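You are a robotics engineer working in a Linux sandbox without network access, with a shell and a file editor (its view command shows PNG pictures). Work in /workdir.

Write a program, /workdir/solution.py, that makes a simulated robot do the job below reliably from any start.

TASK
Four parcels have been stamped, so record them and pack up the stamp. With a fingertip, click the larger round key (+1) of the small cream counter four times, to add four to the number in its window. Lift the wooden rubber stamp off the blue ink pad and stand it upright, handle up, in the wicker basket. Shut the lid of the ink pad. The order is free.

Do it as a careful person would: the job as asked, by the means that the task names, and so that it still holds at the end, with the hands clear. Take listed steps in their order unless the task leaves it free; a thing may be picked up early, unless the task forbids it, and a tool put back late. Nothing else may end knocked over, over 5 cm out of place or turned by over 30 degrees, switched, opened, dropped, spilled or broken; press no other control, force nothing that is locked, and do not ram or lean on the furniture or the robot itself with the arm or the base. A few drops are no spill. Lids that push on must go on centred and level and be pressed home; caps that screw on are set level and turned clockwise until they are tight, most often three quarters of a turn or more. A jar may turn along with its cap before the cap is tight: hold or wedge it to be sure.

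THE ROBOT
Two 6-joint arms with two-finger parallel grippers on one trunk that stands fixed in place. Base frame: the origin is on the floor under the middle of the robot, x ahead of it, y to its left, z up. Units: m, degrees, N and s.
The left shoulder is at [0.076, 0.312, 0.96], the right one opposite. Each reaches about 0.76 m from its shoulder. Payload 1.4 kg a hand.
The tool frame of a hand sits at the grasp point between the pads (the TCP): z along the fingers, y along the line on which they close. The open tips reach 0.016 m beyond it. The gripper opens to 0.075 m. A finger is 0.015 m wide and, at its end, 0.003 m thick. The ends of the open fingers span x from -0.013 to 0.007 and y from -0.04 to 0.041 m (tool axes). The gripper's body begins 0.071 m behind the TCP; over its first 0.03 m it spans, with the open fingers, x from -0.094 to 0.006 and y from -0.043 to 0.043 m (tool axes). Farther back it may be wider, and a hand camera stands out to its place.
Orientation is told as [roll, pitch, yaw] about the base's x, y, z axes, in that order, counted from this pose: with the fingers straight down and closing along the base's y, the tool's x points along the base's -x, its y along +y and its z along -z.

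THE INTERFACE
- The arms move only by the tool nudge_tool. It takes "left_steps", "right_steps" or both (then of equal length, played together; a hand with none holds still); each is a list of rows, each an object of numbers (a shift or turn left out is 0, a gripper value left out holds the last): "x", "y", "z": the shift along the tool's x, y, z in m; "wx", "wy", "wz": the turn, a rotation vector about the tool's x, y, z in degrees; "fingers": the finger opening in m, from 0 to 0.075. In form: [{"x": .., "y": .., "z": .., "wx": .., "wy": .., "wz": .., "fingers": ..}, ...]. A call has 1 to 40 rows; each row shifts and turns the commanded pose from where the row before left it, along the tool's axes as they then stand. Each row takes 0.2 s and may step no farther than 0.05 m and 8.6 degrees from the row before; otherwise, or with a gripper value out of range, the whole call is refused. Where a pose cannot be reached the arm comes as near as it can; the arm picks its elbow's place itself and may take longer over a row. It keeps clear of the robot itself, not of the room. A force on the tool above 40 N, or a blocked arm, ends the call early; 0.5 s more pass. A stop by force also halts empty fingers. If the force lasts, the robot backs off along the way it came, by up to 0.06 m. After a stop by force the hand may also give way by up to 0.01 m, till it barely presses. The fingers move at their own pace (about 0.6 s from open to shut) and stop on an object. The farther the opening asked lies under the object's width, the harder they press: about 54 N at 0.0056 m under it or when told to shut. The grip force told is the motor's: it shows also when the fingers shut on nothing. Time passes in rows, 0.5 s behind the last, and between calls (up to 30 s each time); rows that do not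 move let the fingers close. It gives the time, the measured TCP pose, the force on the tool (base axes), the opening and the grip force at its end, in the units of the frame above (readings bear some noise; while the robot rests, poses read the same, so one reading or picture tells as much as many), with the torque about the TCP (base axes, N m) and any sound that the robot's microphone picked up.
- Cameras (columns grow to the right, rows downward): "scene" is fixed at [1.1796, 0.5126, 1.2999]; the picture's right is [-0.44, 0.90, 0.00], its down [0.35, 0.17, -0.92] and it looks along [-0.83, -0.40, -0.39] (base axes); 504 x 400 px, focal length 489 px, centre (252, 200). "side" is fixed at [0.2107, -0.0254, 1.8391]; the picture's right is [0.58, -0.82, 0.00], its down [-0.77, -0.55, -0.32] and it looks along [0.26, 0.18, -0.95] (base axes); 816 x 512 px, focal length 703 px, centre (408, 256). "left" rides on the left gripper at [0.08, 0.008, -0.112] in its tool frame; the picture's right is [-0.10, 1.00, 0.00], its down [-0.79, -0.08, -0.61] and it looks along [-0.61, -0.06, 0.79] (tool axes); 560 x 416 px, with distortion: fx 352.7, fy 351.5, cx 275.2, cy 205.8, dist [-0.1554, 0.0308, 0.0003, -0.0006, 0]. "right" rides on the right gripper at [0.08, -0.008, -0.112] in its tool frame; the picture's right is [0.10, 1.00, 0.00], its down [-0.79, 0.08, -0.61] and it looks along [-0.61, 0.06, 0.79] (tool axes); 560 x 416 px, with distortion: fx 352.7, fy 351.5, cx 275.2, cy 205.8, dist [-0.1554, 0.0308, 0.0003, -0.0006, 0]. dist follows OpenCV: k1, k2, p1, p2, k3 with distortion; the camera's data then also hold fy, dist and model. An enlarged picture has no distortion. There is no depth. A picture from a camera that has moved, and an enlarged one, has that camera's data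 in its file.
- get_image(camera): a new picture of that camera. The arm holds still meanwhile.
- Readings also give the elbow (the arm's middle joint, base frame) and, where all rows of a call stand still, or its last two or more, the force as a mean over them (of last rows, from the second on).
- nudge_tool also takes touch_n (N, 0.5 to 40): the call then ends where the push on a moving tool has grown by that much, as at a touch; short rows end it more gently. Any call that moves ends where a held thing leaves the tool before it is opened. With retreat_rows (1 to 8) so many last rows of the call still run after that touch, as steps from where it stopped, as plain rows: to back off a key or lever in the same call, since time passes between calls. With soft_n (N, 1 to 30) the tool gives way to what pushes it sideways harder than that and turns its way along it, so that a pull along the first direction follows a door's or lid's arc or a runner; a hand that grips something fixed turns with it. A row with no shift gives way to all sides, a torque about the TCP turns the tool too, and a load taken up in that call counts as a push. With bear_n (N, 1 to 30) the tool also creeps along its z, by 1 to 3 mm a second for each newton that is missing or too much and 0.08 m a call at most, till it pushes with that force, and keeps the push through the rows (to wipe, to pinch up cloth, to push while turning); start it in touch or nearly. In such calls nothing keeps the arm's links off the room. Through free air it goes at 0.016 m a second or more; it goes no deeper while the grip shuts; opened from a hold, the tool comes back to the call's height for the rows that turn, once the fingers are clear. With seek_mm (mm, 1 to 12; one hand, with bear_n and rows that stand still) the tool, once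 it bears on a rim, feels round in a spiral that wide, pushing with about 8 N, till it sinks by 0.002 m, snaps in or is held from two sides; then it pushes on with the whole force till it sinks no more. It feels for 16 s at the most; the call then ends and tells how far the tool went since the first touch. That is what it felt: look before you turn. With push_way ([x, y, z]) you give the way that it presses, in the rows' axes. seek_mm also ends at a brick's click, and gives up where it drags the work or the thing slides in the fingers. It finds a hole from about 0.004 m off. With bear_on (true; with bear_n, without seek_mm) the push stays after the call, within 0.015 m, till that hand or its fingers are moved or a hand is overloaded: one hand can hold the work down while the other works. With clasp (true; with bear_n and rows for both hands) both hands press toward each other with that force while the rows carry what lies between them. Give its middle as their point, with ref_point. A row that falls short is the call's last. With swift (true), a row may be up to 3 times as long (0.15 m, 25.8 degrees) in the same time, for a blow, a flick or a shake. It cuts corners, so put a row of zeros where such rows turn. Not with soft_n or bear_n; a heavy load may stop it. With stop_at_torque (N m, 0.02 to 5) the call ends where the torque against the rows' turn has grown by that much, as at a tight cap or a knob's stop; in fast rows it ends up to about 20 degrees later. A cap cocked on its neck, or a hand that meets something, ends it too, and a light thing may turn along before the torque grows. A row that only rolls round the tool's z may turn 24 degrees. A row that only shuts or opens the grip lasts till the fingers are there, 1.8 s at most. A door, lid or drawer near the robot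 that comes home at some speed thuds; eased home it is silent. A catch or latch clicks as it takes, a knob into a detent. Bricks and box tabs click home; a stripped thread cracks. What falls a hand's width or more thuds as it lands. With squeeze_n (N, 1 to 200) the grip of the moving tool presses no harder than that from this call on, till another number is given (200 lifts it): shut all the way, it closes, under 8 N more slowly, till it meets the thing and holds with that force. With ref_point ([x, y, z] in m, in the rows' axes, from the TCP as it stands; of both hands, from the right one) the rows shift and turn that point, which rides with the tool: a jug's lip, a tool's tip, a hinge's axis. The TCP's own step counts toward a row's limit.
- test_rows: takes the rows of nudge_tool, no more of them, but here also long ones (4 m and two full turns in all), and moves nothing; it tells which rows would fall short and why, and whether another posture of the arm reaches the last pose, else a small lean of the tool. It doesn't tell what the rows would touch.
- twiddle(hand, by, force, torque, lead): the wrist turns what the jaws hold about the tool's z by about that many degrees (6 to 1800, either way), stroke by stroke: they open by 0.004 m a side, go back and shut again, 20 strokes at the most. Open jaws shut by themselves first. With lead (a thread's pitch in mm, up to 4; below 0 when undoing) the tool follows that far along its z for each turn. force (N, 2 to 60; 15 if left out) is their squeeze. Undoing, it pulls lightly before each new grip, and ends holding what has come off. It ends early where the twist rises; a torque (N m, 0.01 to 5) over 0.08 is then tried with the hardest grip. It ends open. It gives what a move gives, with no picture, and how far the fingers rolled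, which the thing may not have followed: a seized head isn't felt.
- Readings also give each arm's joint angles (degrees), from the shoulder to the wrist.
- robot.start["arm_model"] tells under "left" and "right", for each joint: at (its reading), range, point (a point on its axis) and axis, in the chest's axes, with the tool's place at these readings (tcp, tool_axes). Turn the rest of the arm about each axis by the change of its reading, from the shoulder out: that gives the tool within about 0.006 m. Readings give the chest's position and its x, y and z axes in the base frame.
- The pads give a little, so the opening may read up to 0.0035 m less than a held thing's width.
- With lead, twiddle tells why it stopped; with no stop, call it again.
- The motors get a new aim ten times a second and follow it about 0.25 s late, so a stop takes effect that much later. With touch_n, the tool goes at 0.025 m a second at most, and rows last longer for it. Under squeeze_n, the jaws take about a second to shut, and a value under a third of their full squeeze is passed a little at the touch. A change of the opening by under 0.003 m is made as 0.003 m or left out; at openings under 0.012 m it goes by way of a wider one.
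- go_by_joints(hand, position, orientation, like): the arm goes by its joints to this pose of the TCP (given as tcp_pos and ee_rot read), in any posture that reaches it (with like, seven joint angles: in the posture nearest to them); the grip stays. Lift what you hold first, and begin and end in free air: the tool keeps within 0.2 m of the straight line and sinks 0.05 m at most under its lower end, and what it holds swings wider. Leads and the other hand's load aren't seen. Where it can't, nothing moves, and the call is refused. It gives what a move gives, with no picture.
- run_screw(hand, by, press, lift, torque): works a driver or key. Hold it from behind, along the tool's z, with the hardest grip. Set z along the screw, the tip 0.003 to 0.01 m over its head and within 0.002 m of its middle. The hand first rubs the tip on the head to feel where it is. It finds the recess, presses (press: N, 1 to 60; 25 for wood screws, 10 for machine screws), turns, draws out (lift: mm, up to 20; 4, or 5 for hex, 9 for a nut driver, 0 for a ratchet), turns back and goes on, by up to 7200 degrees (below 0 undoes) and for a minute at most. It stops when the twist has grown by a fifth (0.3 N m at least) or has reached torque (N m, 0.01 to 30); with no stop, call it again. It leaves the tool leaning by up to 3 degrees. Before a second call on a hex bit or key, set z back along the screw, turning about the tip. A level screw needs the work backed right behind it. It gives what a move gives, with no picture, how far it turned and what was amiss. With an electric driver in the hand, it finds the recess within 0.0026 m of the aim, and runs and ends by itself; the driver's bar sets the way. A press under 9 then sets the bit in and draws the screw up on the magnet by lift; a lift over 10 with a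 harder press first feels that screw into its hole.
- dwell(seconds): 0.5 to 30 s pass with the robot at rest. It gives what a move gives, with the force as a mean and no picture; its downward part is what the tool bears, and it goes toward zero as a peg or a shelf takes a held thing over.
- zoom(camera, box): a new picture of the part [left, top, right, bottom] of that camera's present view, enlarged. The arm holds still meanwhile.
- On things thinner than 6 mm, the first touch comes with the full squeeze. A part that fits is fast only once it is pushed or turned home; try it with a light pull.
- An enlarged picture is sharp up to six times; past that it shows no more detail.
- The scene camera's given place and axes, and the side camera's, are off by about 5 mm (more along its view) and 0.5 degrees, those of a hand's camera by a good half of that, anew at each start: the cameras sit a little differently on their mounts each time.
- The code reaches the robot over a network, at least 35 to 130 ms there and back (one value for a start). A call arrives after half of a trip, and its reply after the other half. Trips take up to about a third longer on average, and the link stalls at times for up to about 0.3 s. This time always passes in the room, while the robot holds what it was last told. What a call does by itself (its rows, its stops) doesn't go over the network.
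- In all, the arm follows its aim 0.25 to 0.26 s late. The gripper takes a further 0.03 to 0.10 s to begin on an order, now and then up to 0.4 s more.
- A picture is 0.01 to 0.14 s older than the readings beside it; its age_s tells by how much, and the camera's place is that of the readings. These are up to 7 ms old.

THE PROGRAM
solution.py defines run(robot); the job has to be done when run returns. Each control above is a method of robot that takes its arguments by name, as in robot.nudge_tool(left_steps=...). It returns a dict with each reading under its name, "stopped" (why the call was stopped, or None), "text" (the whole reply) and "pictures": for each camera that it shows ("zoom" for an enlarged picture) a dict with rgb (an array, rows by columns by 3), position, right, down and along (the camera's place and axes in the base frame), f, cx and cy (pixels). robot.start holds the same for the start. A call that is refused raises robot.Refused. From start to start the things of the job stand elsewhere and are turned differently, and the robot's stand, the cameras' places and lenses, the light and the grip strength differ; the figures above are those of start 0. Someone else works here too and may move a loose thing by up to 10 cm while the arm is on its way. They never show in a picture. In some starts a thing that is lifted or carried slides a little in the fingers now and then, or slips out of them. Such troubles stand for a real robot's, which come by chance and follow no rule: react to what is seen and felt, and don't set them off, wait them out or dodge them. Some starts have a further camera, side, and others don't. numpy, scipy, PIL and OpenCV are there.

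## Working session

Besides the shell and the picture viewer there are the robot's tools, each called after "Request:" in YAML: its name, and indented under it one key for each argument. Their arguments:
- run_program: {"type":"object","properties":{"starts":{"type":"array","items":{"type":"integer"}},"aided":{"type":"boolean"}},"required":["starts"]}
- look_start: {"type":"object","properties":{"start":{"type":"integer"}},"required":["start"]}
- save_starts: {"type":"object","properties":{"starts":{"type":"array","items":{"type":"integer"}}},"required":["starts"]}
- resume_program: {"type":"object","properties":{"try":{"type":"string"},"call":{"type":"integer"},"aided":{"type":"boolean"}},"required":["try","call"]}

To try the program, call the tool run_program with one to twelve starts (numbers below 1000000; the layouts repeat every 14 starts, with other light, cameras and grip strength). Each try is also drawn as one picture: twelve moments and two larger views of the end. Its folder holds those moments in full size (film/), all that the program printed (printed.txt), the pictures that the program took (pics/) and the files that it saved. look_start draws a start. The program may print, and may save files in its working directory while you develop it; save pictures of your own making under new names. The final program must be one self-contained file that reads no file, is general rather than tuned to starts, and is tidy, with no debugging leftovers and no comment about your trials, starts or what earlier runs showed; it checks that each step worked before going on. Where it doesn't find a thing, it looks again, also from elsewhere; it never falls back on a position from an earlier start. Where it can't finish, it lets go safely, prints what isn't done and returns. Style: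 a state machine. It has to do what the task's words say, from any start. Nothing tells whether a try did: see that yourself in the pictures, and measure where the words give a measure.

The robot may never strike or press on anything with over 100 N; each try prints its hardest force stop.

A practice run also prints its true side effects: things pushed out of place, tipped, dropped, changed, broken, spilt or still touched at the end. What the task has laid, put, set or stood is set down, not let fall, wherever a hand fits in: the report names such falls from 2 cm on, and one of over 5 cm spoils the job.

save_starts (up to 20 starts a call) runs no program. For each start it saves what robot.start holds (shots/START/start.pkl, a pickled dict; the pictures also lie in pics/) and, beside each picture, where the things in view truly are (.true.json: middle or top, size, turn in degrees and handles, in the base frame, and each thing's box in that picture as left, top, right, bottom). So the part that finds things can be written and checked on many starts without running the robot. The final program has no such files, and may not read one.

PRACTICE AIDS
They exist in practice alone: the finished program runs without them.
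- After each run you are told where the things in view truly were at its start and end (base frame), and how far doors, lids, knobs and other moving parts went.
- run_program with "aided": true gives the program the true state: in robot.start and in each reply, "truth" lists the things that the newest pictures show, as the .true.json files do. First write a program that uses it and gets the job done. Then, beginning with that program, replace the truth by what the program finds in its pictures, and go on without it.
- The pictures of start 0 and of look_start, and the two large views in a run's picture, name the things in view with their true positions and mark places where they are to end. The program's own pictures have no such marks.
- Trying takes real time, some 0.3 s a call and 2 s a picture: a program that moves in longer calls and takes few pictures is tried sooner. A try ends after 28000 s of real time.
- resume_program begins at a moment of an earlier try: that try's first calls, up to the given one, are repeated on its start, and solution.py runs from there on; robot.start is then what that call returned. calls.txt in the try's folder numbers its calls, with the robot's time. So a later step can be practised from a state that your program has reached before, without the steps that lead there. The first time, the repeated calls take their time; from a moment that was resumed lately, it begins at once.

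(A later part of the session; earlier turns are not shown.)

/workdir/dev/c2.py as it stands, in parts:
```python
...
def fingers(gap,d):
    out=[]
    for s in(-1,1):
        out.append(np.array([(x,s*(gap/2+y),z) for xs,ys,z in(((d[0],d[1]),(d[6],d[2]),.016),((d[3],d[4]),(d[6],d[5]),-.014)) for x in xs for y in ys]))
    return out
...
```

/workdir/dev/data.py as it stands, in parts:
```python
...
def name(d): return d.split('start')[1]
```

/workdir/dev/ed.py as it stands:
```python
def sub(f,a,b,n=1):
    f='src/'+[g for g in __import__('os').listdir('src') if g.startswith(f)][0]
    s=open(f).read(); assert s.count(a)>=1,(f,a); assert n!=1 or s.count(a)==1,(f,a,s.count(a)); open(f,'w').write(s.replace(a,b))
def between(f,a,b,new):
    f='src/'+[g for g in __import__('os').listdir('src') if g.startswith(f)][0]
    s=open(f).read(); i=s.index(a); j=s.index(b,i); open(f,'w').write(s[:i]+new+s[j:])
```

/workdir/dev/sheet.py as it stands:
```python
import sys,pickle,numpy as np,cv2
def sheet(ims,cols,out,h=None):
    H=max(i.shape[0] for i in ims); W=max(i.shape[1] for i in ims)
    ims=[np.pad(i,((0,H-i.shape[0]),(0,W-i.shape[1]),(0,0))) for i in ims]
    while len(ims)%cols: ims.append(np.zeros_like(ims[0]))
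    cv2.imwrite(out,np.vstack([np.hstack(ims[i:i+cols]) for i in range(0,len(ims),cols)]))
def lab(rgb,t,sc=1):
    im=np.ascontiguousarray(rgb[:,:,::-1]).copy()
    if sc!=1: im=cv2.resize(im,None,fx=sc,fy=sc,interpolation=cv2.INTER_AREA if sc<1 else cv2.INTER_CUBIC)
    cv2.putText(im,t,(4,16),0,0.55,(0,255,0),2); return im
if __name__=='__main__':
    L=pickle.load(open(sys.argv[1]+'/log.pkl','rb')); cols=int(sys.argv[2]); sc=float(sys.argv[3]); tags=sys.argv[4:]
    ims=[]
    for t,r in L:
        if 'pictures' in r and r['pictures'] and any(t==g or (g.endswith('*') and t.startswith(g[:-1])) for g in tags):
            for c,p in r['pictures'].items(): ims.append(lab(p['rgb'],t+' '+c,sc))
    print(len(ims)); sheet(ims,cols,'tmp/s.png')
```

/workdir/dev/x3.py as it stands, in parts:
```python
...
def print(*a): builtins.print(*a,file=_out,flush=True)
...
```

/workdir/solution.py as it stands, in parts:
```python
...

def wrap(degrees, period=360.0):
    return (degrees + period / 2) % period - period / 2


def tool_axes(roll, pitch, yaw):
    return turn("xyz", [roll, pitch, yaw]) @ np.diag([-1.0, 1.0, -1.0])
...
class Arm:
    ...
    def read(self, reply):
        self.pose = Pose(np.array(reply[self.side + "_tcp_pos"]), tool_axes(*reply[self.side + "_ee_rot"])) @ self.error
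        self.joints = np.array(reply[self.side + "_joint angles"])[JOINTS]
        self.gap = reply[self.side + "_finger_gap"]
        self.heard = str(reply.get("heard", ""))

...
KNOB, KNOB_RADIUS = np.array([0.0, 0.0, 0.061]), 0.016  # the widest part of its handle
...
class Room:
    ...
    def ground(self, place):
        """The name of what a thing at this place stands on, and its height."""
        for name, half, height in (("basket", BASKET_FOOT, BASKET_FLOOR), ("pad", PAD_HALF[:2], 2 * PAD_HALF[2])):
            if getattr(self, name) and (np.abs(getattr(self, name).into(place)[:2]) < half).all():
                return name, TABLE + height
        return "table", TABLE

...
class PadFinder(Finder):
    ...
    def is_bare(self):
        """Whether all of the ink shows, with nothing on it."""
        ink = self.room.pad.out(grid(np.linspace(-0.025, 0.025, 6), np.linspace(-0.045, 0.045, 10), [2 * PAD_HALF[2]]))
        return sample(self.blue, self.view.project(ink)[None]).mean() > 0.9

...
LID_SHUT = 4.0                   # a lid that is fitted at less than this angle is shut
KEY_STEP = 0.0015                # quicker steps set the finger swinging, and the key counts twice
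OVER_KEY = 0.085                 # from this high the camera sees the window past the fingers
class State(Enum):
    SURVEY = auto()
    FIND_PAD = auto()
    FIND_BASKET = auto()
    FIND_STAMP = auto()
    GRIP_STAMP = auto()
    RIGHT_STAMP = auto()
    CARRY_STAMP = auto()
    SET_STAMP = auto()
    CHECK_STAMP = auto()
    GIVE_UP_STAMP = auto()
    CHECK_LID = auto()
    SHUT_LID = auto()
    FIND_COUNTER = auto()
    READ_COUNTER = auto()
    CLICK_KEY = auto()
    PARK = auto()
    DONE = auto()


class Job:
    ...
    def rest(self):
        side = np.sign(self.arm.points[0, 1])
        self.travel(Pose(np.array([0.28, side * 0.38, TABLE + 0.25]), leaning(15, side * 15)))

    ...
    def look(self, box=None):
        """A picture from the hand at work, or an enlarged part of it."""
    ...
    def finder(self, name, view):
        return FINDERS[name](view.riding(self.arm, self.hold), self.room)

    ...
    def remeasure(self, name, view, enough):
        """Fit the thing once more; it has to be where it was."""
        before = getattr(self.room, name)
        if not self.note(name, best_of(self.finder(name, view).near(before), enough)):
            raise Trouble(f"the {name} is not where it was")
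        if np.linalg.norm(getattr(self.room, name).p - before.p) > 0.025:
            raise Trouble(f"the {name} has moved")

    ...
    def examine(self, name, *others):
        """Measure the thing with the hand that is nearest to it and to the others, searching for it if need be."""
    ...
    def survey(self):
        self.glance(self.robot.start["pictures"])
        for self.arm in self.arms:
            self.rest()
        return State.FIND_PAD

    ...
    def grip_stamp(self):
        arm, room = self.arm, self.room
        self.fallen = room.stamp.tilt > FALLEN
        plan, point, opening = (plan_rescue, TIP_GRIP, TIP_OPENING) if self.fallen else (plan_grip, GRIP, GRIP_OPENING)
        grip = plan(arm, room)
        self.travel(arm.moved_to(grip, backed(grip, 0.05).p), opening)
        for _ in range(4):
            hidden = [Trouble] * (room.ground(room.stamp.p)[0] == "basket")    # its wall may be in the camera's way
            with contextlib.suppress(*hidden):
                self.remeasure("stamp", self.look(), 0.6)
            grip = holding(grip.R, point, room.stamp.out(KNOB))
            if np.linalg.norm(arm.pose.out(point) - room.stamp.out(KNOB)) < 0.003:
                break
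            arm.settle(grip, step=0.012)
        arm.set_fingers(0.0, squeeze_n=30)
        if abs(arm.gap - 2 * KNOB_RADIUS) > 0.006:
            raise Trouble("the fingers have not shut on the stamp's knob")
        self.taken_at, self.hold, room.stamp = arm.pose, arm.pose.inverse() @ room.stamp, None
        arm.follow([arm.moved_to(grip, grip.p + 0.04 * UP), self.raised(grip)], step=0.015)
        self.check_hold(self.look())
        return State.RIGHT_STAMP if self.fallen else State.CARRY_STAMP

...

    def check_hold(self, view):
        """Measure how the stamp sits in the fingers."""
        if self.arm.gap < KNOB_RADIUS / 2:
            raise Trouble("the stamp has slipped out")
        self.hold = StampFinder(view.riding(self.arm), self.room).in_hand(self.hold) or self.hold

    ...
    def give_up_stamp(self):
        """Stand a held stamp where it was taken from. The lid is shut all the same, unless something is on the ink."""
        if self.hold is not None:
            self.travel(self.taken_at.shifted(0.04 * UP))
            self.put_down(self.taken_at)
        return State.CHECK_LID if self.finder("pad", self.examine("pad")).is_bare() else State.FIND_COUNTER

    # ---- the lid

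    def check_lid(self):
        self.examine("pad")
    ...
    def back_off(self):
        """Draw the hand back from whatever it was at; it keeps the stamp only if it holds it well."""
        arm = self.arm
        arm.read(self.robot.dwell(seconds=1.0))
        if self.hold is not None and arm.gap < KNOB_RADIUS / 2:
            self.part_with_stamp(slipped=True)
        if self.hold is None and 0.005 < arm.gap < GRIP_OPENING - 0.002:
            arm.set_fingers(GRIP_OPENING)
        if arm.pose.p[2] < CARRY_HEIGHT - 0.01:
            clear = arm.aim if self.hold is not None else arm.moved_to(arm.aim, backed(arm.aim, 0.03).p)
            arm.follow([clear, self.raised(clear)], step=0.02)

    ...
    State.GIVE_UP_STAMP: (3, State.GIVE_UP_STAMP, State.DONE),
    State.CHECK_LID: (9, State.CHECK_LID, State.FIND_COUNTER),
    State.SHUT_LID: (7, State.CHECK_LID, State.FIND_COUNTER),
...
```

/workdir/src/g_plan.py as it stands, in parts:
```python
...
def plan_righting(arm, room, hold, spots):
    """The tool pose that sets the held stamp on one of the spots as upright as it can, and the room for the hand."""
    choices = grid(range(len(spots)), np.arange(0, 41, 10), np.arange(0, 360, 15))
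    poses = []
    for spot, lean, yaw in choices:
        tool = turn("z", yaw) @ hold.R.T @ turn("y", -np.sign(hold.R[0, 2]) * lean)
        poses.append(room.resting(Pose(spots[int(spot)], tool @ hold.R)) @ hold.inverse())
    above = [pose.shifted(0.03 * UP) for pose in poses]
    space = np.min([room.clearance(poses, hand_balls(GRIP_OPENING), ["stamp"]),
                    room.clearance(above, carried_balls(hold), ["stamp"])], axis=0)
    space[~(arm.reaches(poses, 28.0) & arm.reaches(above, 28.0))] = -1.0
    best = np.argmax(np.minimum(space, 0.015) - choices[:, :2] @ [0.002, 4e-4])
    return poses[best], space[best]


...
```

View /workdir/runs/035_start5603/film.png

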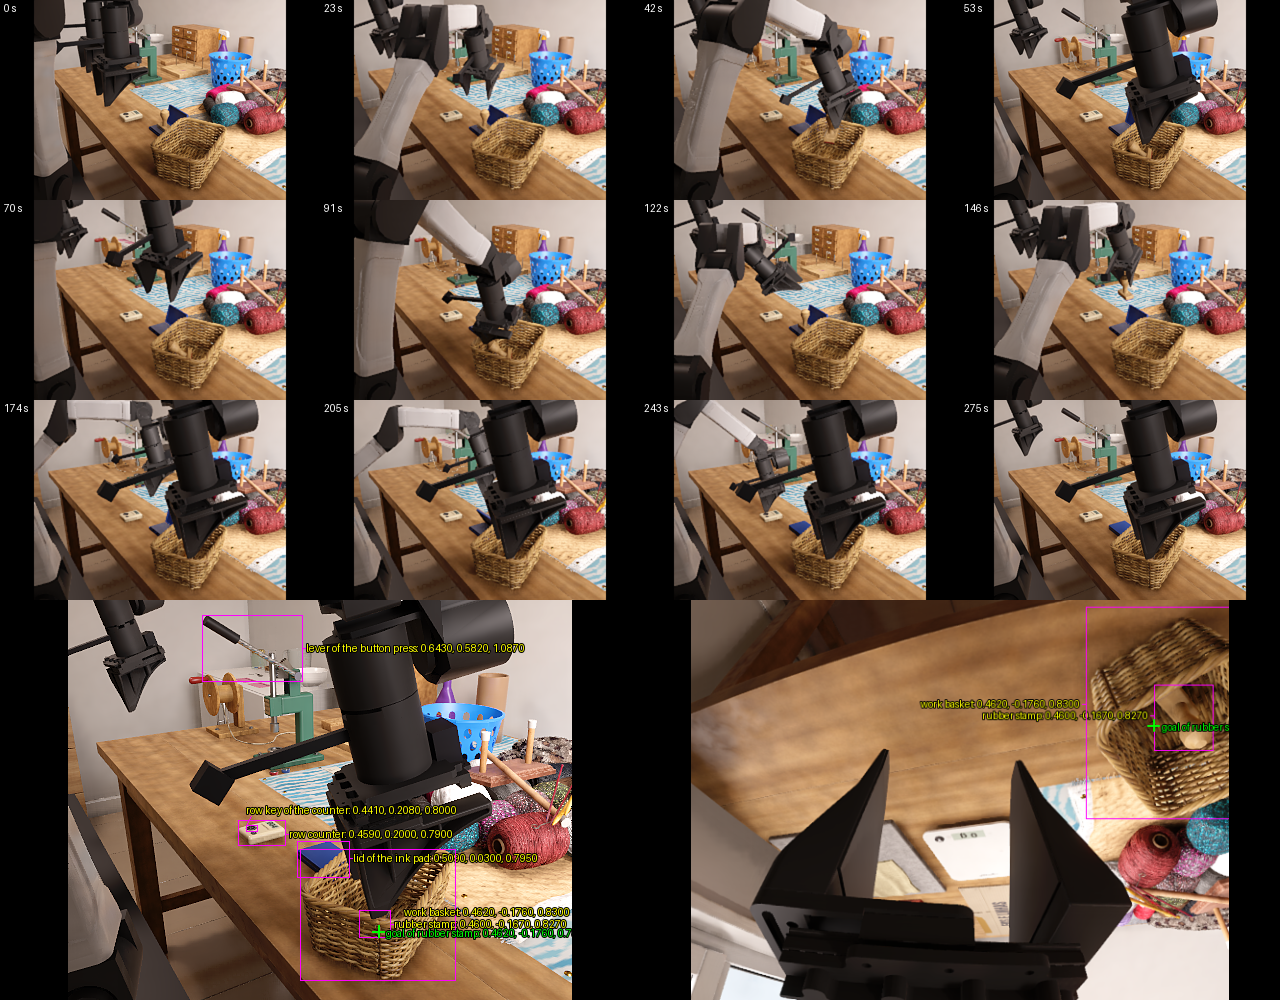

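```bash
cd /workdir; export OMP_NUM_THREADS=1 OPENBLAS_NUM_THREADS=1; cat dev/r2.py; time python3 dev/r2.py | tail -20; python3 -c "import pyflakes" ; python3 -c "import pycodestyle"
```

```text
exec(open('dev/env.py').read())
s=shot(SHOTS[0]); rb=type('R',(),{'start':s})
arms=[Arm(rb,'left'),Arm(rb,'right')]
def case(i):
    rng=np.random.default_rng(i); room=layout(i%14); inb=i%2==0 if False else rng.random()<.5
    for _ in range(3000):
        az=rng.uniform(0,360); inc=rng.uniform(35,90) if inb and rng.random()<.4 else 90
        c=room.basket.out(rng.uniform(-.06,.06,3)) if inb else room.pad.p+rng.uniform(0,.7)*(room.basket.p-room.pad.p)+rng.normal(size=3)*.04
        R=turn('z',az)@turn('y',inc); st=room.resting(Pose(c-R@(KNOB/2),R))
        d=room.distance(st.out(STAMP_POINTS),['stamp','table']).min()
        if d>0 and (room.ground(c)[0]=='basket')==inb and (inc==90 or room.distance(st.out(KNOB)[None],['stamp','table'])[0]<.021): break
    else: return None
    room.stamp=st; out=[]
    for arm in sorted(arms,key=lambda a:max(np.linalg.norm((p-a.points[0])[:2]) for p in (c,room.basket.p))):
        t=time.time()
        try:
            g=plan_rescue(arm,room); hold=g.inverse()@st; d,sp=plan_righting(arm,room,hold,righting_spots(room,st.out(KNOB)))
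            psi=np.degrees(np.arctan2(-hold.R[0,2],-hold.R[2,2]))
            out.append((1,round(psi),round((d@hold).tilt),round(sp*1000),round(time.time()-t,1)))
        except Trouble: out.append((0,))
        if len(out)==1: rel=round(wrap(az-arm.heading(c))); rho=round(np.linalg.norm((c-arm.points[0])[:2]),2)
        if out[-1][0]: break
    return inb,round(inc),rel,rho,out
if __name__=='__main__':
    with Pool(2) as p: R=[r for r in p.map(case,range(int(sys.argv[1]))) if r]
    for inb in (0,1):
        Q=[r for r in R if r[0]==inb]; print('basket' if inb else 'table',len(Q),'first arm',sum(r[4][0][0] for r in Q),'either',sum(r[4][-1][0] for r in Q),'leans',np.bincount([r[4][-1][2]//10 for r in Q if r[4][-1][0]]))
        print('  fails',sorted((r[2],float(r[3]),r[1]) for r in Q if not r[4][0][0]))
    print([r[4][-1][1:] for r in R if r[4][-1][0]][:30])Traceback (most recent call last):
  File "/workdir/dev/r2.py", line 25, in <module>
    with Pool(2) as p: R=[r for r in p.map(case,range(int(sys.argv[1]))) if r]
                                                          ~~~~~~~~^^^
IndexError: list index out of range

real	0m0.746s
user	0m0.563s
sys	0m0.123s
Traceback (most recent call last):
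  File "<string>", line 1, in <module>
    import pyflakes
ModuleNotFoundError: No module named 'pyflakes'
Traceback (most recent call last):
  File "<string>", line 1, in <module>
    import pycodestyle
ModuleNotFoundError: No module named 'pycodestyle'
```

```bash
cd /workdir; export OMP_NUM_THREADS=1 OPENBLAS_NUM_THREADS=1; python3 dev/r2.py 140 | grep -E "^(table|basket)"; sed -i 's/np.arange(0, 41, 10), np.arange(0, 360, 15)/np.arange(0, 31, 10), np.arange(0, 360, 15)/' src/g_plan.py; python3 dev/r2.py 140 | grep -E "^(table|basket)"
```

```text
table 84 first arm 69 either 73 leans [30  5 19  6 13]
basket 56 first arm 45 either 45 leans [ 4 17 10  4 10]
table 84 first arm 66 either 69 leans [31  5 19 14]
basket 56 first arm 38 either 38 leans [ 4 17 10  7]
```

```bash
cd /workdir; cat > dev/lint.py <<'E'
import ast,re,sys,collections
s=open('solution.py').read(); t=ast.parse(s)
for i,l in enumerate(s.splitlines(),1):
    if len(l)>120 or l!=l.rstrip(): print('line',i,len(l))
loads=collections.Counter(n.id for n in ast.walk(t) if isinstance(n,ast.Name) and isinstance(n.ctx,ast.Load))
attrs=collections.Counter(n.attr for n in ast.walk(t) if isinstance(n,ast.Attribute) and isinstance(n.ctx,ast.Load))
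for n in ast.walk(t):
    if isinstance(n,(ast.FunctionDef,ast.ClassDef)) and not loads[n.name] and not attrs[n.name] and not n.name.startswith('__') and n.name.upper() not in attrs: print('unused def',n.name)
    if isinstance(n,ast.Name) and isinstance(n.ctx,ast.Store) and n.id!='_' and not loads[n.id] and not attrs[n.id]: print('unused name',n.id,n.lineno)
    if isinstance(n,ast.Attribute) and isinstance(n.ctx,ast.Store) and not attrs[n.attr]: print('unused attr',n.attr)
    if isinstance(n,(ast.Import,ast.ImportFrom)):
        for a in n.names:
            if not loads[a.asname or a.name]: print('unused import',a.name)
    if isinstance(n,ast.FunctionDef):
        L={m.id for m in ast.walk(n) if isinstance(m,ast.Name) and isinstance(m.ctx,ast.Load)}
        for m in ast.walk(n):
            if isinstance(m,ast.Name) and isinstance(m.ctx,ast.Store) and m.id not in L and m.id!='_': print('unused local',n.name,m.id)
        for a in n.args.args:
            if a.arg not in L and a.arg!='self': print('unused arg',n.name,a.arg)
print(len(s.splitlines()),'lines')
E
cat src/*.py > solution.py; python3 dev/lint.py
```

```text
unused def wrap
unused def run
unused arg own_spread guess
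unused arg adjusted own
unused arg shape lid
unused arg own_spread guess
unused arg shape lid
unused arg shape lid
1620 lines
```

```bash
cd /workdir; cat > tmp/e.py <<'E'
exec(open('dev/ed.py').read())
sub('a','''def wrap(degrees, period=360.0):
    return (degrees + period / 2) % period - period / 2


''','')
sub('h','''        for self.arm in self.arms:
            self.rest()
''','''        for arm in self.arms:
            self.arm = arm
            self.rest()
''')
sub('h','''            hidden = [Trouble] * (room.ground(room.stamp.p)[0] == "basket")    # its wall may be in the camera's way
            with contextlib.suppress(*hidden):
                self.remeasure("stamp", self.look(), 0.6)
''','''            try:
                self.remeasure("stamp", self.look(), 0.6)
            except Trouble:
                if room.ground(room.stamp.p)[0] != "basket":    # whose wall may be in the camera's way
                    raise
''')
sub('h','''    def check_hold(self, view):
        """Measure how the stamp sits in the fingers."""
        if self.arm.gap < KNOB_RADIUS / 2:
''','''    def grips_handle(self):
        return KNOB_RADIUS / 2 < self.arm.gap < 2.5 * KNOB_RADIUS

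    def check_hold(self, view):
        """Measure how the stamp sits in the fingers."""
        if not self.grips_handle():
''')
sub('h','if self.hold is not None and arm.gap < KNOB_RADIUS / 2:','if self.hold is not None and not self.grips_handle():')
sub('h','''        """Stand a held stamp where it was taken from. The lid is shut all the same, unless something is on the ink."""
''','''        """Set a held stamp down where it was taken from."""
''')
sub('h','''        return State.CHECK_LID if self.finder("pad", self.examine("pad")).is_bare() else State.FIND_COUNTER

    # ---- the lid

''','''        return State.CHECK_INK

    # ---- the lid

    def check_ink(self):
        """With the stamp not packed, the lid is shut only if nothing is in its way."""
        return State.CHECK_LID if self.finder("pad", self.examine("pad")).is_bare() else State.FIND_COUNTER

''')
sub('h','''    GIVE_UP_STAMP = auto()
''','''    GIVE_UP_STAMP = auto()
    CHECK_INK = auto()
''')
sub('h','''    State.CHECK_LID: (9,''','''    State.CHECK_INK: (2, State.CHECK_INK, State.FIND_COUNTER),
    State.CHECK_LID: (9,''')
sub('h','# quicker steps set the finger swinging, and the key counts twice','# small steps keep the finger from bouncing on the key')
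E
python3 tmp/e.py; echo 'def wrap(d,p=360.): return (d+p/2)%p-p/2' >> dev/env.py; cat src/*.py > solution.py; python3 dev/lint.py; cat src/*.py dev/trailer.py > solution.py; python3 -c "
import random
random.seed(5)
for r in range(3):
    print([random.randrange(2000,70000)*14+k for k in range(14)])"
```

```text
unused def run
unused arg own_spread guess
unused arg adjusted own
unused arg shape lid
unused arg own_spread guess
unused arg shape lid
unused arg shape lid
1628 lines
[496734, 685903, 81216, 882423, 485006, 123149, 315818, 235739, 710242, 888743, 480462, 726695, 215122, 485533]
[52052, 425699, 776960, 540851, 362114, 742621, 320872, 159999, 282640, 844279, 260494, 270673, 31260, 37757]
[412342, 423403, 332348, 333497, 558870, 603545, 392958, 403767, 361362, 389279, 731216, 576279, 67590, 690787]
```

Request:
run_program:
  starts: [496734,685903,81216,882423,485006,123149,315818,235739,710242,888743,726695,215122]

```text
start 496734: the program ran to its end; ended at 181 s after 127 calls; force stops 0; side effects: none; picture: runs/036_start496734/film.png
truly, at the start (base frame, m): row key of the counter middle [0.542, 0.208, 0.8], slid to -0.0 (shut 0.0, open 0.002); rubber stamp middle [0.582, 0.03, 0.831], turned -90.0 degrees; work basket top [0.576, -0.178, 0.788], turned 96.0 degrees; lid of the ink pad middle [0.633, 0.03, 0.822], turned to 105.1 degrees (shut 0.0, open 180.0); work basket middle [0.576, -0.178, 0.83], turned 96.0 degrees; ink pad middle [0.582, 0.03, 0.786], turned -90.0 degrees
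truly, at the end (base frame, m): row key of the counter middle [0.542, 0.208, 0.8], slid to -0.0 (shut 0.0, open 0.002); rubber stamp middle [0.573, -0.185, 0.827], turned -102.0 degrees; work basket top [0.576, -0.178, 0.788], turned 96.0 degrees; lid of the ink pad middle [0.586, 0.027, 0.795], turned to -0.0 degrees (shut 0.0, open 180.0); zero key of the counter middle [0.536, 0.184, 0.8], slid to -0.0 (shut 0.0, open 0.002); row counter middle [0.56, 0.2, 0.79], turned -90.0 degrees; work basket middle [0.576, -0.178, 0.83], turned 96.0 degrees
truly, parts that move: row key of the counter slides from 0 (shut) to 2 (open) mm: -0 at the start, -0 to 1 on the way, -0 at the end; lid of the ink pad turns from 0 (shut) to 180 (open) degrees: 105.1 at the start, -0 to 105.1 on the way, -0 at the end; zero key of the counter slides from 0 (shut) to 2 (open) mm: -0 at the start, -0 to -0 on the way, -0 at the end
Done.

start 685903: the program ran to its end; ended at 136 s after 99 calls; force stops 0; side effects: none; picture: runs/036_start685903/film.png
truly, at the start (base frame, m): row key of the counter middle [0.442, 0.158, 0.8], slid to -0.0 (shut 0.0, open 0.002); rubber stamp middle [0.43, -0.116, 0.831], turned -90.0 degrees; work basket top [0.405, -0.359, 0.788], turned 74.0 degrees; lid of the ink pad middle [0.481, -0.116, 0.822], turned to 105.1 degrees (shut 0.0, open 180.0); work basket middle [0.405, -0.359, 0.83], turned 74.0 degrees; ink pad middle [0.43, -0.116, 0.786], turned -90.0 degrees; zero key of the counter middle [0.436, 0.134, 0.8], slid to -0.0 (shut 0.0, open 0.002); row counter middle [0.46, 0.15, 0.79], turned -90.0 degrees
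truly, at the end (base frame, m): row key of the counter middle [0.442, 0.158, 0.8], slid to -0.0 (shut 0.0, open 0.002); rubber stamp middle [0.4, -0.363, 0.827], turned -126.0 degrees; work basket top [0.405, -0.359, 0.788], turned 74.0 degrees; lid of the ink pad middle [0.429, -0.116, 0.795], turned to -0.0 degrees (shut 0.0, open 180.0); work basket middle [0.405, -0.359, 0.83], turned 74.0 degrees; zero key of the counter middle [0.436, 0.134, 0.8], slid to -0.0 (shut 0.0, open 0.002); row counter middle [0.46, 0.15, 0.79], turned -90.0 degrees; ink pad middle [0.429, -0.116, 0.786], turned -90.0 degrees
truly, parts that move: row key of the counter slides from 0 (shut) to 2 (open) mm: -0 at the start, -0 to 0.9 on the way, -0 at the end; lid of the ink pad turns from 0 (shut) to 180 (open) degrees: 105.1 at the start, 0 to 105.1 on the way, -0 at the end; zero key of the counter slides from 0 (shut) to 2 (open) mm: -0 at the start, -0 to -0 on the way, -0 at the end; lever of the button press turns from 0 (shut) to 62 (open) degrees: -0 at the start, -0 to -0 on the way, -0 at the end; kitchen scale tare button slides from 0 (shut) to 2 (open) mm: -0 at the start, -0 to -0 on the way, -0 at the end
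Done.

start 81216: the program ran to its end; ended at 137 s after 97 calls; force stops 0; side effects: none; picture: runs/036_start81216/film.png
truly, at the start (base frame, m): row key of the counter middle [0.442, 0.258, 0.8], slid to -0.0 (shut 0.0, open 0.002); rubber stamp middle [0.43, -0.104, 0.831], turned -90.0 degrees; work basket top [0.442, -0.358, 0.788], turned -143.0 degrees; lid of the ink pad middle [0.481, -0.104, 0.822], turned to 105.1 degrees (shut 0.0, open 180.0); work basket middle [0.442, -0.358, 0.83], turned -143.0 degrees; zero key of the counter middle [0.436, 0.234, 0.8], slid to -0.0 (shut 0.0, open 0.002); row counter middle [0.46, 0.25, 0.79], turned -90.0 degrees; ink pad middle [0.43, -0.104, 0.786], turned -90.0 degrees
truly, at the end (base frame, m): row key of the counter middle [0.442, 0.258, 0.8], slid to -0.0 (shut 0.0, open 0.002); rubber stamp middle [0.441, -0.359, 0.827], turned -157.0 degrees; work basket top [0.442, -0.358, 0.788], turned -143.0 degrees; lid of the ink pad middle [0.43, -0.104, 0.795], turned to -0.0 degrees (shut 0.0, open 180.0); work basket middle [0.442, -0.358, 0.83], turned -143.0 degrees; zero key of the counter middle [0.436, 0.234, 0.8], slid to -0.0 (shut 0.0, open 0.002); row counter middle [0.46, 0.25, 0.79], turned -90.0 degrees; ink pad middle [0.43, -0.104, 0.786], turned -90.0 degrees; lever of the button press middle [0.643, 0.632, 1.087], turned to -0.0 degrees (shut 0.0, open 62.0)
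truly, parts that move: row key of the counter slides from 0 (shut) to 2 (open) mm: -0 at the start, -0 to 1.1 on the way, -0 at the end; lid of the ink pad turns from 0 (shut) to 180 (open) degrees: 105.1 at the start, -0 to 105.1 on the way, -0 at the end; zero key of the counter slides from 0 (shut) to 2 (open) mm: -0 at the start, -0 to -0 on the way, -0 at the end; lever of the button press turns from 0 (shut) to 62 (open) degrees: -0 at the start, -0 to -0 on the way, -0 at the end; kitchen scale tare button slides from 0 (shut) to 2 (open) mm: -0 at the start, -0 to -0 on the way, -0 at the end
Done.

start 882423: the program ran to its end; ended at 170 s after 115 calls; force stops 0; side effects: none; picture: runs/036_start882423/film.png
truly, at the start (base frame, m): row key of the counter middle [0.442, 0.208, 0.8], slid to -0.0 (shut 0.0, open 0.002); rubber stamp middle [0.509, 0.03, 0.831], turned -90.0 degrees; work basket top [0.462, -0.176, 0.788], turned -152.0 degrees; lid of the ink pad middle [0.56, 0.03, 0.822], turned to 105.1 degrees (shut 0.0, open 180.0); work basket middle [0.462, -0.176, 0.83], turned -152.0 degrees; ink pad middle [0.509, 0.03, 0.786], turned -90.0 degrees; zero key of the counter middle [0.436, 0.184, 0.8], slid to -0.0 (shut 0.0, open 0.002); lever of the button press middle [0.643, 0.582, 1.087], turned to -0.0 degrees (shut 0.0, open 62.0); row counter middle [0.46, 0.2, 0.79], turned -90.0 degrees
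truly, at the end (base frame, m): row key of the counter middle [0.442, 0.208, 0.8], slid to -0.0 (shut 0.0, open 0.002); rubber stamp middle [0.464, -0.169, 0.827], turned -139.0 degrees; work basket top [0.462, -0.176, 0.788], turned -152.0 degrees; lid of the ink pad middle [0.509, 0.03, 0.795], turned to -0.0 degrees (shut 0.0, open 180.0); zero key of the counter middle [0.436, 0.184, 0.8], slid to -0.0 (shut 0.0, open 0.002); work basket middle [0.462, -0.176, 0.83], turned -152.0 degrees; row counter middle [0.46, 0.2, 0.79], turned -90.0 degrees; lever of the button press middle [0.643, 0.582, 1.087], turned to -0.0 degrees (shut 0.0, open 62.0)
truly, parts that move: row key of the counter slides from 0 (shut) to 2 (open) mm: -0 at the start, -0 to 1 on the way, -0 at the end; lid of the ink pad turns from 0 (shut) to 180 (open) degrees: 105.1 at the start, -0 to 105.1 on the way, -0 at the end; zero key of the counter slides from 0 (shut) to 2 (open) mm: -0 at the start, -0 to -0 on the way, -0 at the end; lever of the button press turns from 0 (shut) to 62 (open) degrees: -0 at the start, -0 to -0 on the way, -0 at the end
SHUT_LID: a pose lies out of the left hand's reach
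Done.

start 485006: the program ran to its end; ended at 166 s after 108 calls; force stops 0; side effects: none; picture: runs/036_start485006/film.png
truly, at the start (base frame, m): row key of the counter middle [0.492, 0.258, 0.8], slid to -0.0 (shut 0.0, open 0.002); rubber stamp middle [0.48, 0.029, 0.831], turned -90.0 degrees; work basket top [0.556, -0.191, 0.788], turned 2.0 degrees; lid of the ink pad middle [0.531, 0.029, 0.822], turned to 105.1 degrees (shut 0.0, open 180.0); ink pad middle [0.48, 0.029, 0.786], turned -90.0 degrees; work basket middle [0.556, -0.191, 0.83], turned 2.0 degrees; zero key of the counter middle [0.486, 0.234, 0.8], slid to -0.0 (shut 0.0, open 0.002); row counter middle [0.51, 0.25, 0.79], turned -90.0 degrees
truly, at the end (base frame, m): row key of the counter middle [0.491, 0.258, 0.8], slid to -0.0 (shut 0.0, open 0.002); rubber stamp middle [0.564, -0.182, 0.827], turned -82.0 degrees; work basket top [0.556, -0.191, 0.788], turned 2.0 degrees; lid of the ink pad middle [0.479, 0.029, 0.795], turned to -0.0 degrees (shut 0.0, open 180.0); zero key of the counter middle [0.486, 0.234, 0.8], slid to -0.0 (shut 0.0, open 0.002); row counter middle [0.509, 0.25, 0.79], turned -90.0 degrees; work basket middle [0.556, -0.191, 0.83], turned 2.0 degrees
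truly, parts that move: row key of the counter slides from 0 (shut) to 2 (open) mm: -0 at the start, -0 to 1.1 on the way, -0 at the end; lid of the ink pad turns from 0 (shut) to 180 (open) degrees: 105.1 at the start, -0 to 105.1 on the way, -0 at the end; zero key of the counter slides from 0 (shut) to 2 (open) mm: -0 at the start, -0 to -0 on the way, -0 at the end
Done.

start 123149: the program ran to its end; ended at 164 s after 116 calls; force stops 0; side effects: none; picture: runs/036_start123149/film.png
truly, at the start (base frame, m): row key of the counter middle [0.492, 0.208, 0.8], slid to -0.0 (shut 0.0, open 0.002); rubber stamp middle [0.449, 0.03, 0.831], turned -90.0 degrees; work basket top [0.431, -0.175, 0.788], turned 90.0 degrees; lid of the ink pad middle [0.5, 0.03, 0.822], turned to 105.1 degrees (shut 0.0, open 180.0); work basket middle [0.431, -0.175, 0.83], turned 90.0 degrees; ink pad middle [0.449, 0.03, 0.786], turned -90.0 degrees; zero key of the counter middle [0.486, 0.184, 0.8], slid to -0.0 (shut 0.0, open 0.002); row counter middle [0.51, 0.2, 0.79], turned -90.0 degrees
truly, at the end (base frame, m): row key of the counter middle [0.492, 0.208, 0.8], slid to -0.0 (shut 0.0, open 0.002); rubber stamp middle [0.433, -0.181, 0.827], turned -112.0 degrees; work basket top [0.431, -0.175, 0.788], turned 90.0 degrees; lid of the ink pad middle [0.448, 0.03, 0.795], turned to -0.0 degrees (shut 0.0, open 180.0); work basket middle [0.431, -0.175, 0.83], turned 90.0 degrees; zero key of the counter middle [0.486, 0.184, 0.8], slid to -0.0 (shut 0.0, open 0.002); row counter middle [0.51, 0.2, 0.79], turned -90.0 degrees
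truly, parts that move: row key of the counter slides from 0 (shut) to 2 (open) mm: -0 at the start, -0 to 1.1 on the way, -0 at the end; lid of the ink pad turns from 0 (shut) to 180 (open) degrees: 105.1 at the start, -0 to 105.1 on the way, -0 at the end; zero key of the counter slides from 0 (shut) to 2 (open) mm: -0 at the start, -0 to -0 on the way, -0 at the end
Done.

start 315818: the program ran to its end; ended at 141 s after 99 calls; force stops 0; side effects: none; picture: runs/036_start315818/film.png
truly, at the start (base frame, m): row key of the counter middle [0.492, 0.208, 0.8], slid to -0.0 (shut 0.0, open 0.002); rubber stamp middle [0.48, -0.082, 0.831], turned -90.0 degrees; work basket top [0.537, -0.363, 0.788], turned 150.0 degrees; lid of the ink pad middle [0.531, -0.082, 0.822], turned to 105.1 degrees (shut 0.0, open 180.0); ink pad middle [0.48, -0.082, 0.786], turned -90.0 degrees; work basket middle [0.537, -0.363, 0.83], turned 150.0 degrees; zero key of the counter middle [0.486, 0.184, 0.8], slid to -0.0 (shut 0.0, open 0.002); row counter middle [0.51, 0.2, 0.79], turned -90.0 degrees
truly, at the end (base frame, m): row key of the counter middle [0.492, 0.208, 0.8], slid to -0.0 (shut 0.0, open 0.002); rubber stamp middle [0.532, -0.368, 0.827], turned -110.0 degrees; work basket top [0.537, -0.363, 0.788], turned 150.0 degrees; lid of the ink pad middle [0.479, -0.082, 0.795], turned to -0.0 degrees (shut 0.0, open 180.0); work basket middle [0.537, -0.363, 0.83], turned 150.0 degrees; zero key of the counter middle [0.486, 0.184, 0.8], slid to -0.0 (shut 0.0, open 0.002); row counter middle [0.51, 0.2, 0.79], turned -90.0 degrees; ink pad middle [0.479, -0.082, 0.786], turned -91.0 degrees
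truly, parts that move: row key of the counter slides from 0 (shut) to 2 (open) mm: -0 at the start, -0 to 1 on the way, -0 at the end; lid of the ink pad turns from 0 (shut) to 180 (open) degrees: 105.1 at the start, -0 to 105.1 on the way, -0 at the end; zero key of the counter slides from 0 (shut) to 2 (open) mm: -0 at the start, -0 to -0 on the way, -0 at the end; kitchen scale tare button slides from 0 (shut) to 2 (open) mm: -0 at the start, -0 to -0 on the way, -0 at the end
Done.

start 235739: the program ran to its end; ended at 150 s after 102 calls; force stops 0; side effects: none; picture: runs/036_start235739/film.png
truly, at the start (base frame, m): row key of the counter middle [0.442, 0.258, 0.8], slid to -0.0 (shut 0.0, open 0.002); rubber stamp middle [0.43, -0.016, 0.831], turned -90.0 degrees; work basket top [0.427, -0.334, 0.788], turned 94.0 degrees; lid of the ink pad middle [0.481, -0.016, 0.822], turned to 105.1 degrees (shut 0.0, open 180.0); ink pad middle [0.43, -0.016, 0.786], turned -90.0 degrees; work basket middle [0.427, -0.334, 0.83], turned 94.0 degrees; zero key of the counter middle [0.436, 0.234, 0.8], slid to -0.0 (shut 0.0, open 0.002); row counter middle [0.46, 0.25, 0.79], turned -90.0 degrees
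truly, at the end (base frame, m): row key of the counter middle [0.442, 0.258, 0.8], slid to -0.0 (shut 0.0, open 0.002); rubber stamp middle [0.425, -0.339, 0.827], turned -118.0 degrees; work basket top [0.427, -0.334, 0.788], turned 94.0 degrees; lid of the ink pad middle [0.429, -0.017, 0.795], turned to -0.0 degrees (shut 0.0, open 180.0); work basket middle [0.427, -0.334, 0.83], turned 94.0 degrees; zero key of the counter middle [0.436, 0.234, 0.8], slid to -0.0 (shut 0.0, open 0.002); row counter middle [0.46, 0.25, 0.79], turned -90.0 degrees
truly, parts that move: row key of the counter slides from 0 (shut) to 2 (open) mm: -0 at the start, -0 to 1.1 on the way, -0 at the end; lid of the ink pad turns from 0 (shut) to 180 (open) degrees: 105.1 at the start, -0 to 105.1 on the way, -0 at the end; zero key of the counter slides from 0 (shut) to 2 (open) mm: -0 at the start, -0 to -0 on the way, -0 at the end; kitchen scale tare button slides from 0 (shut) to 2 (open) mm: -0 at the start, -0 to -0 on the way, -0 at the end
Done.

start 710242: the program ran to its end; ended at 151 s after 101 calls; force stops 0; side effects: none; picture: runs/036_start710242/film.png
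truly, at the start (base frame, m): row key of the counter middle [0.492, 0.208, 0.8], slid to -0.0 (shut 0.0, open 0.002); rubber stamp middle [0.48, -0.125, 0.831], turned -90.0 degrees; work basket top [0.513, -0.512, 0.788], turned 110.0 degrees; lid of the ink pad middle [0.531, -0.125, 0.822], turned to 105.1 degrees (shut 0.0, open 180.0); zero key of the counter middle [0.486, 0.184, 0.8], slid to -0.0 (shut 0.0, open 0.002); ink pad middle [0.48, -0.125, 0.786], turned -90.0 degrees; row counter middle [0.51, 0.2, 0.79], turned -90.0 degrees; work basket middle [0.513, -0.512, 0.83], turned 110.0 degrees
truly, at the end (base frame, m): row key of the counter middle [0.492, 0.208, 0.8], slid to -0.0 (shut 0.0, open 0.002); rubber stamp middle [0.511, -0.515, 0.827], turned -139.0 degrees; work basket top [0.513, -0.512, 0.788], turned 110.0 degrees; lid of the ink pad middle [0.479, -0.126, 0.795], turned to -0.0 degrees (shut 0.0, open 180.0); work basket middle [0.513, -0.512, 0.83], turned 110.0 degrees; zero key of the counter middle [0.486, 0.184, 0.8], slid to -0.0 (shut 0.0, open 0.002); row counter middle [0.51, 0.2, 0.79], turned -90.0 degrees; ink pad middle [0.479, -0.126, 0.786], turned -91.0 degrees
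truly, parts that move: row key of the counter slides from 0 (shut) to 2 (open) mm: -0 at the start, -0 to 1.1 on the way, -0 at the end; lid of the ink pad turns from 0 (shut) to 180 (open) degrees: 105.1 at the start, -0 to 105.1 on the way, -0 at the end; zero key of the counter slides from 0 (shut) to 2 (open) mm: -0 at the start, -0 to -0 on the way, -0 at the end; kitchen scale tare button slides from 0 (shut) to 2 (open) mm: -0 at the start, -0 to -0 on the way, -0 at the end
Done.

start 888743: the program ran to its end; ended at 154 s after 106 calls; force stops 0; side effects: none; picture: runs/036_start888743/film.png
truly, at the start (base frame, m): row key of the counter middle [0.492, 0.158, 0.8], slid to -0.0 (shut 0.0, open 0.002); rubber stamp middle [0.508, -0.02, 0.831], turned -90.0 degrees; work basket top [0.514, -0.266, 0.788], turned -61.0 degrees; lid of the ink pad middle [0.559, -0.02, 0.822], turned to 105.1 degrees (shut 0.0, open 180.0); work basket middle [0.514, -0.266, 0.83], turned -61.0 degrees; ink pad middle [0.508, -0.02, 0.786], turned -90.0 degrees; lever of the button press middle [0.693, 0.532, 1.087], turned to -0.0 degrees (shut 0.0, open 62.0); zero key of the counter middle [0.486, 0.134, 0.8], slid to -0.0 (shut 0.0, open 0.002)
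truly, at the end (base frame, m): row key of the counter middle [0.492, 0.158, 0.8], slid to -0.0 (shut 0.0, open 0.002); rubber stamp middle [0.515, -0.267, 0.827], turned -89.0 degrees; work basket top [0.514, -0.266, 0.788], turned -61.0 degrees; lid of the ink pad middle [0.508, -0.02, 0.795], turned to -0.0 degrees (shut 0.0, open 180.0); work basket middle [0.514, -0.266, 0.83], turned -61.0 degrees; zero key of the counter middle [0.486, 0.134, 0.8], slid to -0.0 (shut 0.0, open 0.002); row counter middle [0.51, 0.15, 0.79], turned -90.0 degrees; lever of the button press middle [0.693, 0.532, 1.087], turned to -0.0 degrees (shut 0.0, open 62.0)
truly, parts that move: row key of the counter slides from 0 (shut) to 2 (open) mm: -0 at the start, -0 to 1.1 on the way, -0 at the end; lid of the ink pad turns from 0 (shut) to 180 (open) degrees: 105.1 at the start, -0 to 105.2 on the way, -0 at the end; lever of the button press turns from 0 (shut) to 62 (open) degrees: -0 at the start, -0 to -0 on the way, -0 at the end; zero key of the counter slides from 0 (shut) to 2 (open) mm: -0 at the start, -0 to -0 on the way, -0 at the end; kitchen scale tare button slides from 0 (shut) to 2 (open) mm: -0 at the start, -0 to -0 on the way, -0 at the end
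Done.

start 726695: the program ran to its end; ended at 162 s after 109 calls; force stops 0; side effects: none; picture: runs/036_start726695/film.png
truly, at the start (base frame, m): row key of the counter middle [0.542, 0.158, 0.8], slid to -0.0 (shut 0.0, open 0.002); rubber stamp middle [0.53, 0.053, 0.831], turned -90.0 degrees; work basket top [0.628, -0.212, 0.788], turned -80.0 degrees; lid of the ink pad middle [0.581, 0.053, 0.822], turned to 105.1 degrees (shut 0.0, open 180.0); ink pad middle [0.53, 0.053, 0.786], turned -90.0 degrees; zero key of the counter middle [0.536, 0.134, 0.8], slid to -0.0 (shut 0.0, open 0.002); work basket middle [0.628, -0.212, 0.83], turned -80.0 degrees
truly, at the end (base frame, m): row key of the counter middle [0.542, 0.158, 0.8], slid to -0.0 (shut 0.0, open 0.002); rubber stamp middle [0.63, -0.205, 0.827], turned -110.0 degrees; work basket top [0.628, -0.212, 0.788], turned -80.0 degrees; lid of the ink pad middle [0.528, 0.054, 0.795], turned to -0.0 degrees (shut 0.0, open 180.0); zero key of the counter middle [0.536, 0.134, 0.8], slid to -0.0 (shut 0.0, open 0.002); row counter middle [0.56, 0.15, 0.79], turned -90.0 degrees; work basket middle [0.628, -0.212, 0.83], turned -80.0 degrees
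truly, parts that move: row key of the counter slides from 0 (shut) to 2 (open) mm: -0 at the start, -0 to 1.2 on the way, -0 at the end; lid of the ink pad turns from 0 (shut) to 180 (open) degrees: 105.1 at the start, -0 to 105.1 on the way, -0 at the end; zero key of the counter slides from 0 (shut) to 2 (open) mm: -0 at the start, -0 to -0 on the way, -0 at the end
Done.

start 215122: the program ran to its end; ended at 162 s after 107 calls; force stops 0; side effects: none; picture: runs/036_start215122/film.png
truly, at the start (base frame, m): row key of the counter middle [0.542, 0.258, 0.8], slid to -0.0 (shut 0.0, open 0.002); rubber stamp middle [0.53, 0.012, 0.831], turned -90.0 degrees; work basket top [0.599, -0.292, 0.788], turned 124.0 degrees; lid of the ink pad middle [0.581, 0.012, 0.822], turned to 105.1 degrees (shut 0.0, open 180.0); ink pad middle [0.53, 0.012, 0.786], turned -90.0 degrees; zero key of the counter middle [0.536, 0.234, 0.8], slid to -0.0 (shut 0.0, open 0.002); row counter middle [0.56, 0.25, 0.79], turned -90.0 degrees; work basket middle [0.599, -0.292, 0.83], turned 124.0 degrees
truly, at the end (base frame, m): row key of the counter middle [0.542, 0.258, 0.8], slid to -0.0 (shut 0.0, open 0.002); rubber stamp middle [0.598, -0.291, 0.827], turned -91.0 degrees; work basket top [0.599, -0.292, 0.788], turned 124.0 degrees; lid of the ink pad middle [0.532, 0.01, 0.795], turned to -0.0 degrees (shut 0.0, open 180.0); zero key of the counter middle [0.536, 0.234, 0.8], slid to -0.0 (shut 0.0, open 0.002); work basket middle [0.599, -0.292, 0.83], turned 124.0 degrees; row counter middle [0.56, 0.25, 0.79], turned -90.0 degrees
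truly, parts that move: row key of the counter slides from 0 (shut) to 2 (open) mm: -0 at the start, -0 to 1.1 on the way, -0 at the end; lid of the ink pad turns from 0 (shut) to 180 (open) degrees: 105.1 at the start, -0 to 105.1 on the way, -0 at the end; zero key of the counter slides from 0 (shut) to 2 (open) mm: -0 at the start, -0 to -0 on the way, -0 at the end; kitchen scale tare button slides from 0 (shut) to 2 (open) mm: -0 at the start, -0 to -0 on the way, -0 at the end
Done.
```

```bash
cd /workdir; export OMP_NUM_THREADS=1 OPENBLAS_NUM_THREADS=1; cp -r src tmp/src036; cat dev/ends.py; python3 dev/ends.py 036; for d in runs/036_*; do echo "$d: stamp $(grep 'stamp sup' $d/notes.txt | awk '{printf "%s ", $5}') | states $(grep -E '^[A-Z_]+ call' $d/notes.txt | awk '{print $1}' | sort | uniq -c | awk '$1>1{printf "%s:%s ", $2,$1}') $(grep -c 'NOT SEEN' $d/notes.txt) ns; $(grep -c 'in_hand failed' $d/notes.txt) ih; $(grep NUMBER $d/notes.txt | awk '{printf "%s ", $2}') $(tail -1 $d/notes.txt)"; done
```

```text
# python3 dev/ends.py RUNINDEX -> tmp/s.png : first and last zoom of the counter for each start
import sys,glob,cv2,os; sys.path.insert(0,'dev')
from sheet import sheet,lab
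ims=[]
for d in sorted(glob.glob(f'runs/{sys.argv[1]}_*')):
    z=sorted(glob.glob(d+'/pics/*zoom*.png'))
    for f in (z[0],z[-1]):
        im=cv2.imread(f)[:,:,::-1]; ims.append(lab(cv2.resize(im[::-1,::-1].copy(),(224,166),interpolation=cv2.INTER_AREA),d.split('start')[1],1))
sheet(ims,6,'tmp/s.png')
runs/036_start123149: stamp 0.90 0.89 0.91 0.92 0.91 0.84  | states CHECK_LID:3 CLICK_KEY:4 READ_COUNTER:5 SHUT_LID:2  0 ns; 0 ih; 0 1 2 3 4  END call 116 t 164.1 cpu 16.5
runs/036_start215122: stamp 0.96 0.90 0.93 0.88  | states CHECK_LID:3 CLICK_KEY:4 READ_COUNTER:5 SHUT_LID:2  0 ns; 0 ih; 0 1 2 3 4  END call 107 t 162.0 cpu 20.5
runs/036_start235739: stamp 0.95 0.92 0.92 0.87  | states CHECK_LID:3 CLICK_KEY:4 READ_COUNTER:5 SHUT_LID:2  0 ns; 0 ih; 0 1 2 3 4  END call 102 t 149.5 cpu 16.8
runs/036_start315818: stamp 0.92 0.92 0.90 0.84  | states CHECK_LID:3 CLICK_KEY:4 READ_COUNTER:5 SHUT_LID:2  0 ns; 0 ih; 0 1 2 3 4  END call 99 t 141.0 cpu 15.8
runs/036_start485006: stamp 0.94 0.91 0.89 0.88 0.73  | states CHECK_LID:3 CLICK_KEY:4 READ_COUNTER:5 SHUT_LID:2  0 ns; 1 ih; 0 1 2 3 4  END call 108 t 165.8 cpu 23.1
runs/036_start496734: stamp 0.91 0.86 0.89 0.88 0.85 0.87  | states CHECK_LID:3 CLICK_KEY:4 READ_COUNTER:5 SHUT_LID:2  0 ns; 0 ih; 0 1 2 3 4  END call 127 t 181.3 cpu 25.0
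runs/036_start685903: stamp 0.96 0.92 0.91 0.81  | states CHECK_LID:3 CLICK_KEY:4 READ_COUNTER:5 SHUT_LID:2  0 ns; 0 ih; 0 1 2 3 4  END call 99 t 136.2 cpu 15.5
runs/036_start710242: stamp 0.98 0.92 0.91 0.85  | states CHECK_LID:3 CLICK_KEY:4 READ_COUNTER:5 SHUT_LID:2  0 ns; 0 ih; 0 1 2 3 4  END call 101 t 150.7 cpu 16.9
runs/036_start726695: stamp 0.95 0.94 0.84 0.80  | states CHECK_LID:3 CLICK_KEY:4 READ_COUNTER:5 SHUT_LID:2  0 ns; 2 ih; 0 1 2 3 4  END call 109 t 162.3 cpu 23.6
runs/036_start81216: stamp 0.92 0.92 0.91 0.86  | states CHECK_LID:3 CLICK_KEY:4 READ_COUNTER:5 SHUT_LID:2  0 ns; 0 ih; 0 1 2 3 4  END call 97 t 137.1 cpu 15.6
runs/036_start882423: stamp 0.97 0.90 0.95 0.93 0.87  | states CHECK_LID:4 CLICK_KEY:4 READ_COUNTER:5 SHUT_LID:3  0 ns; 0 ih; 0 1 2 3 4  END call 115 t 170.3 cpu 23.5
runs/036_start888743: stamp 0.95 0.90 0.91 0.82  | states CHECK_LID:3 CLICK_KEY:4 READ_COUNTER:5 SHUT_LID:2  0 ns; 1 ih; 0 1 2 3 4  END call 106 t 153.8 cpu 17.4
```

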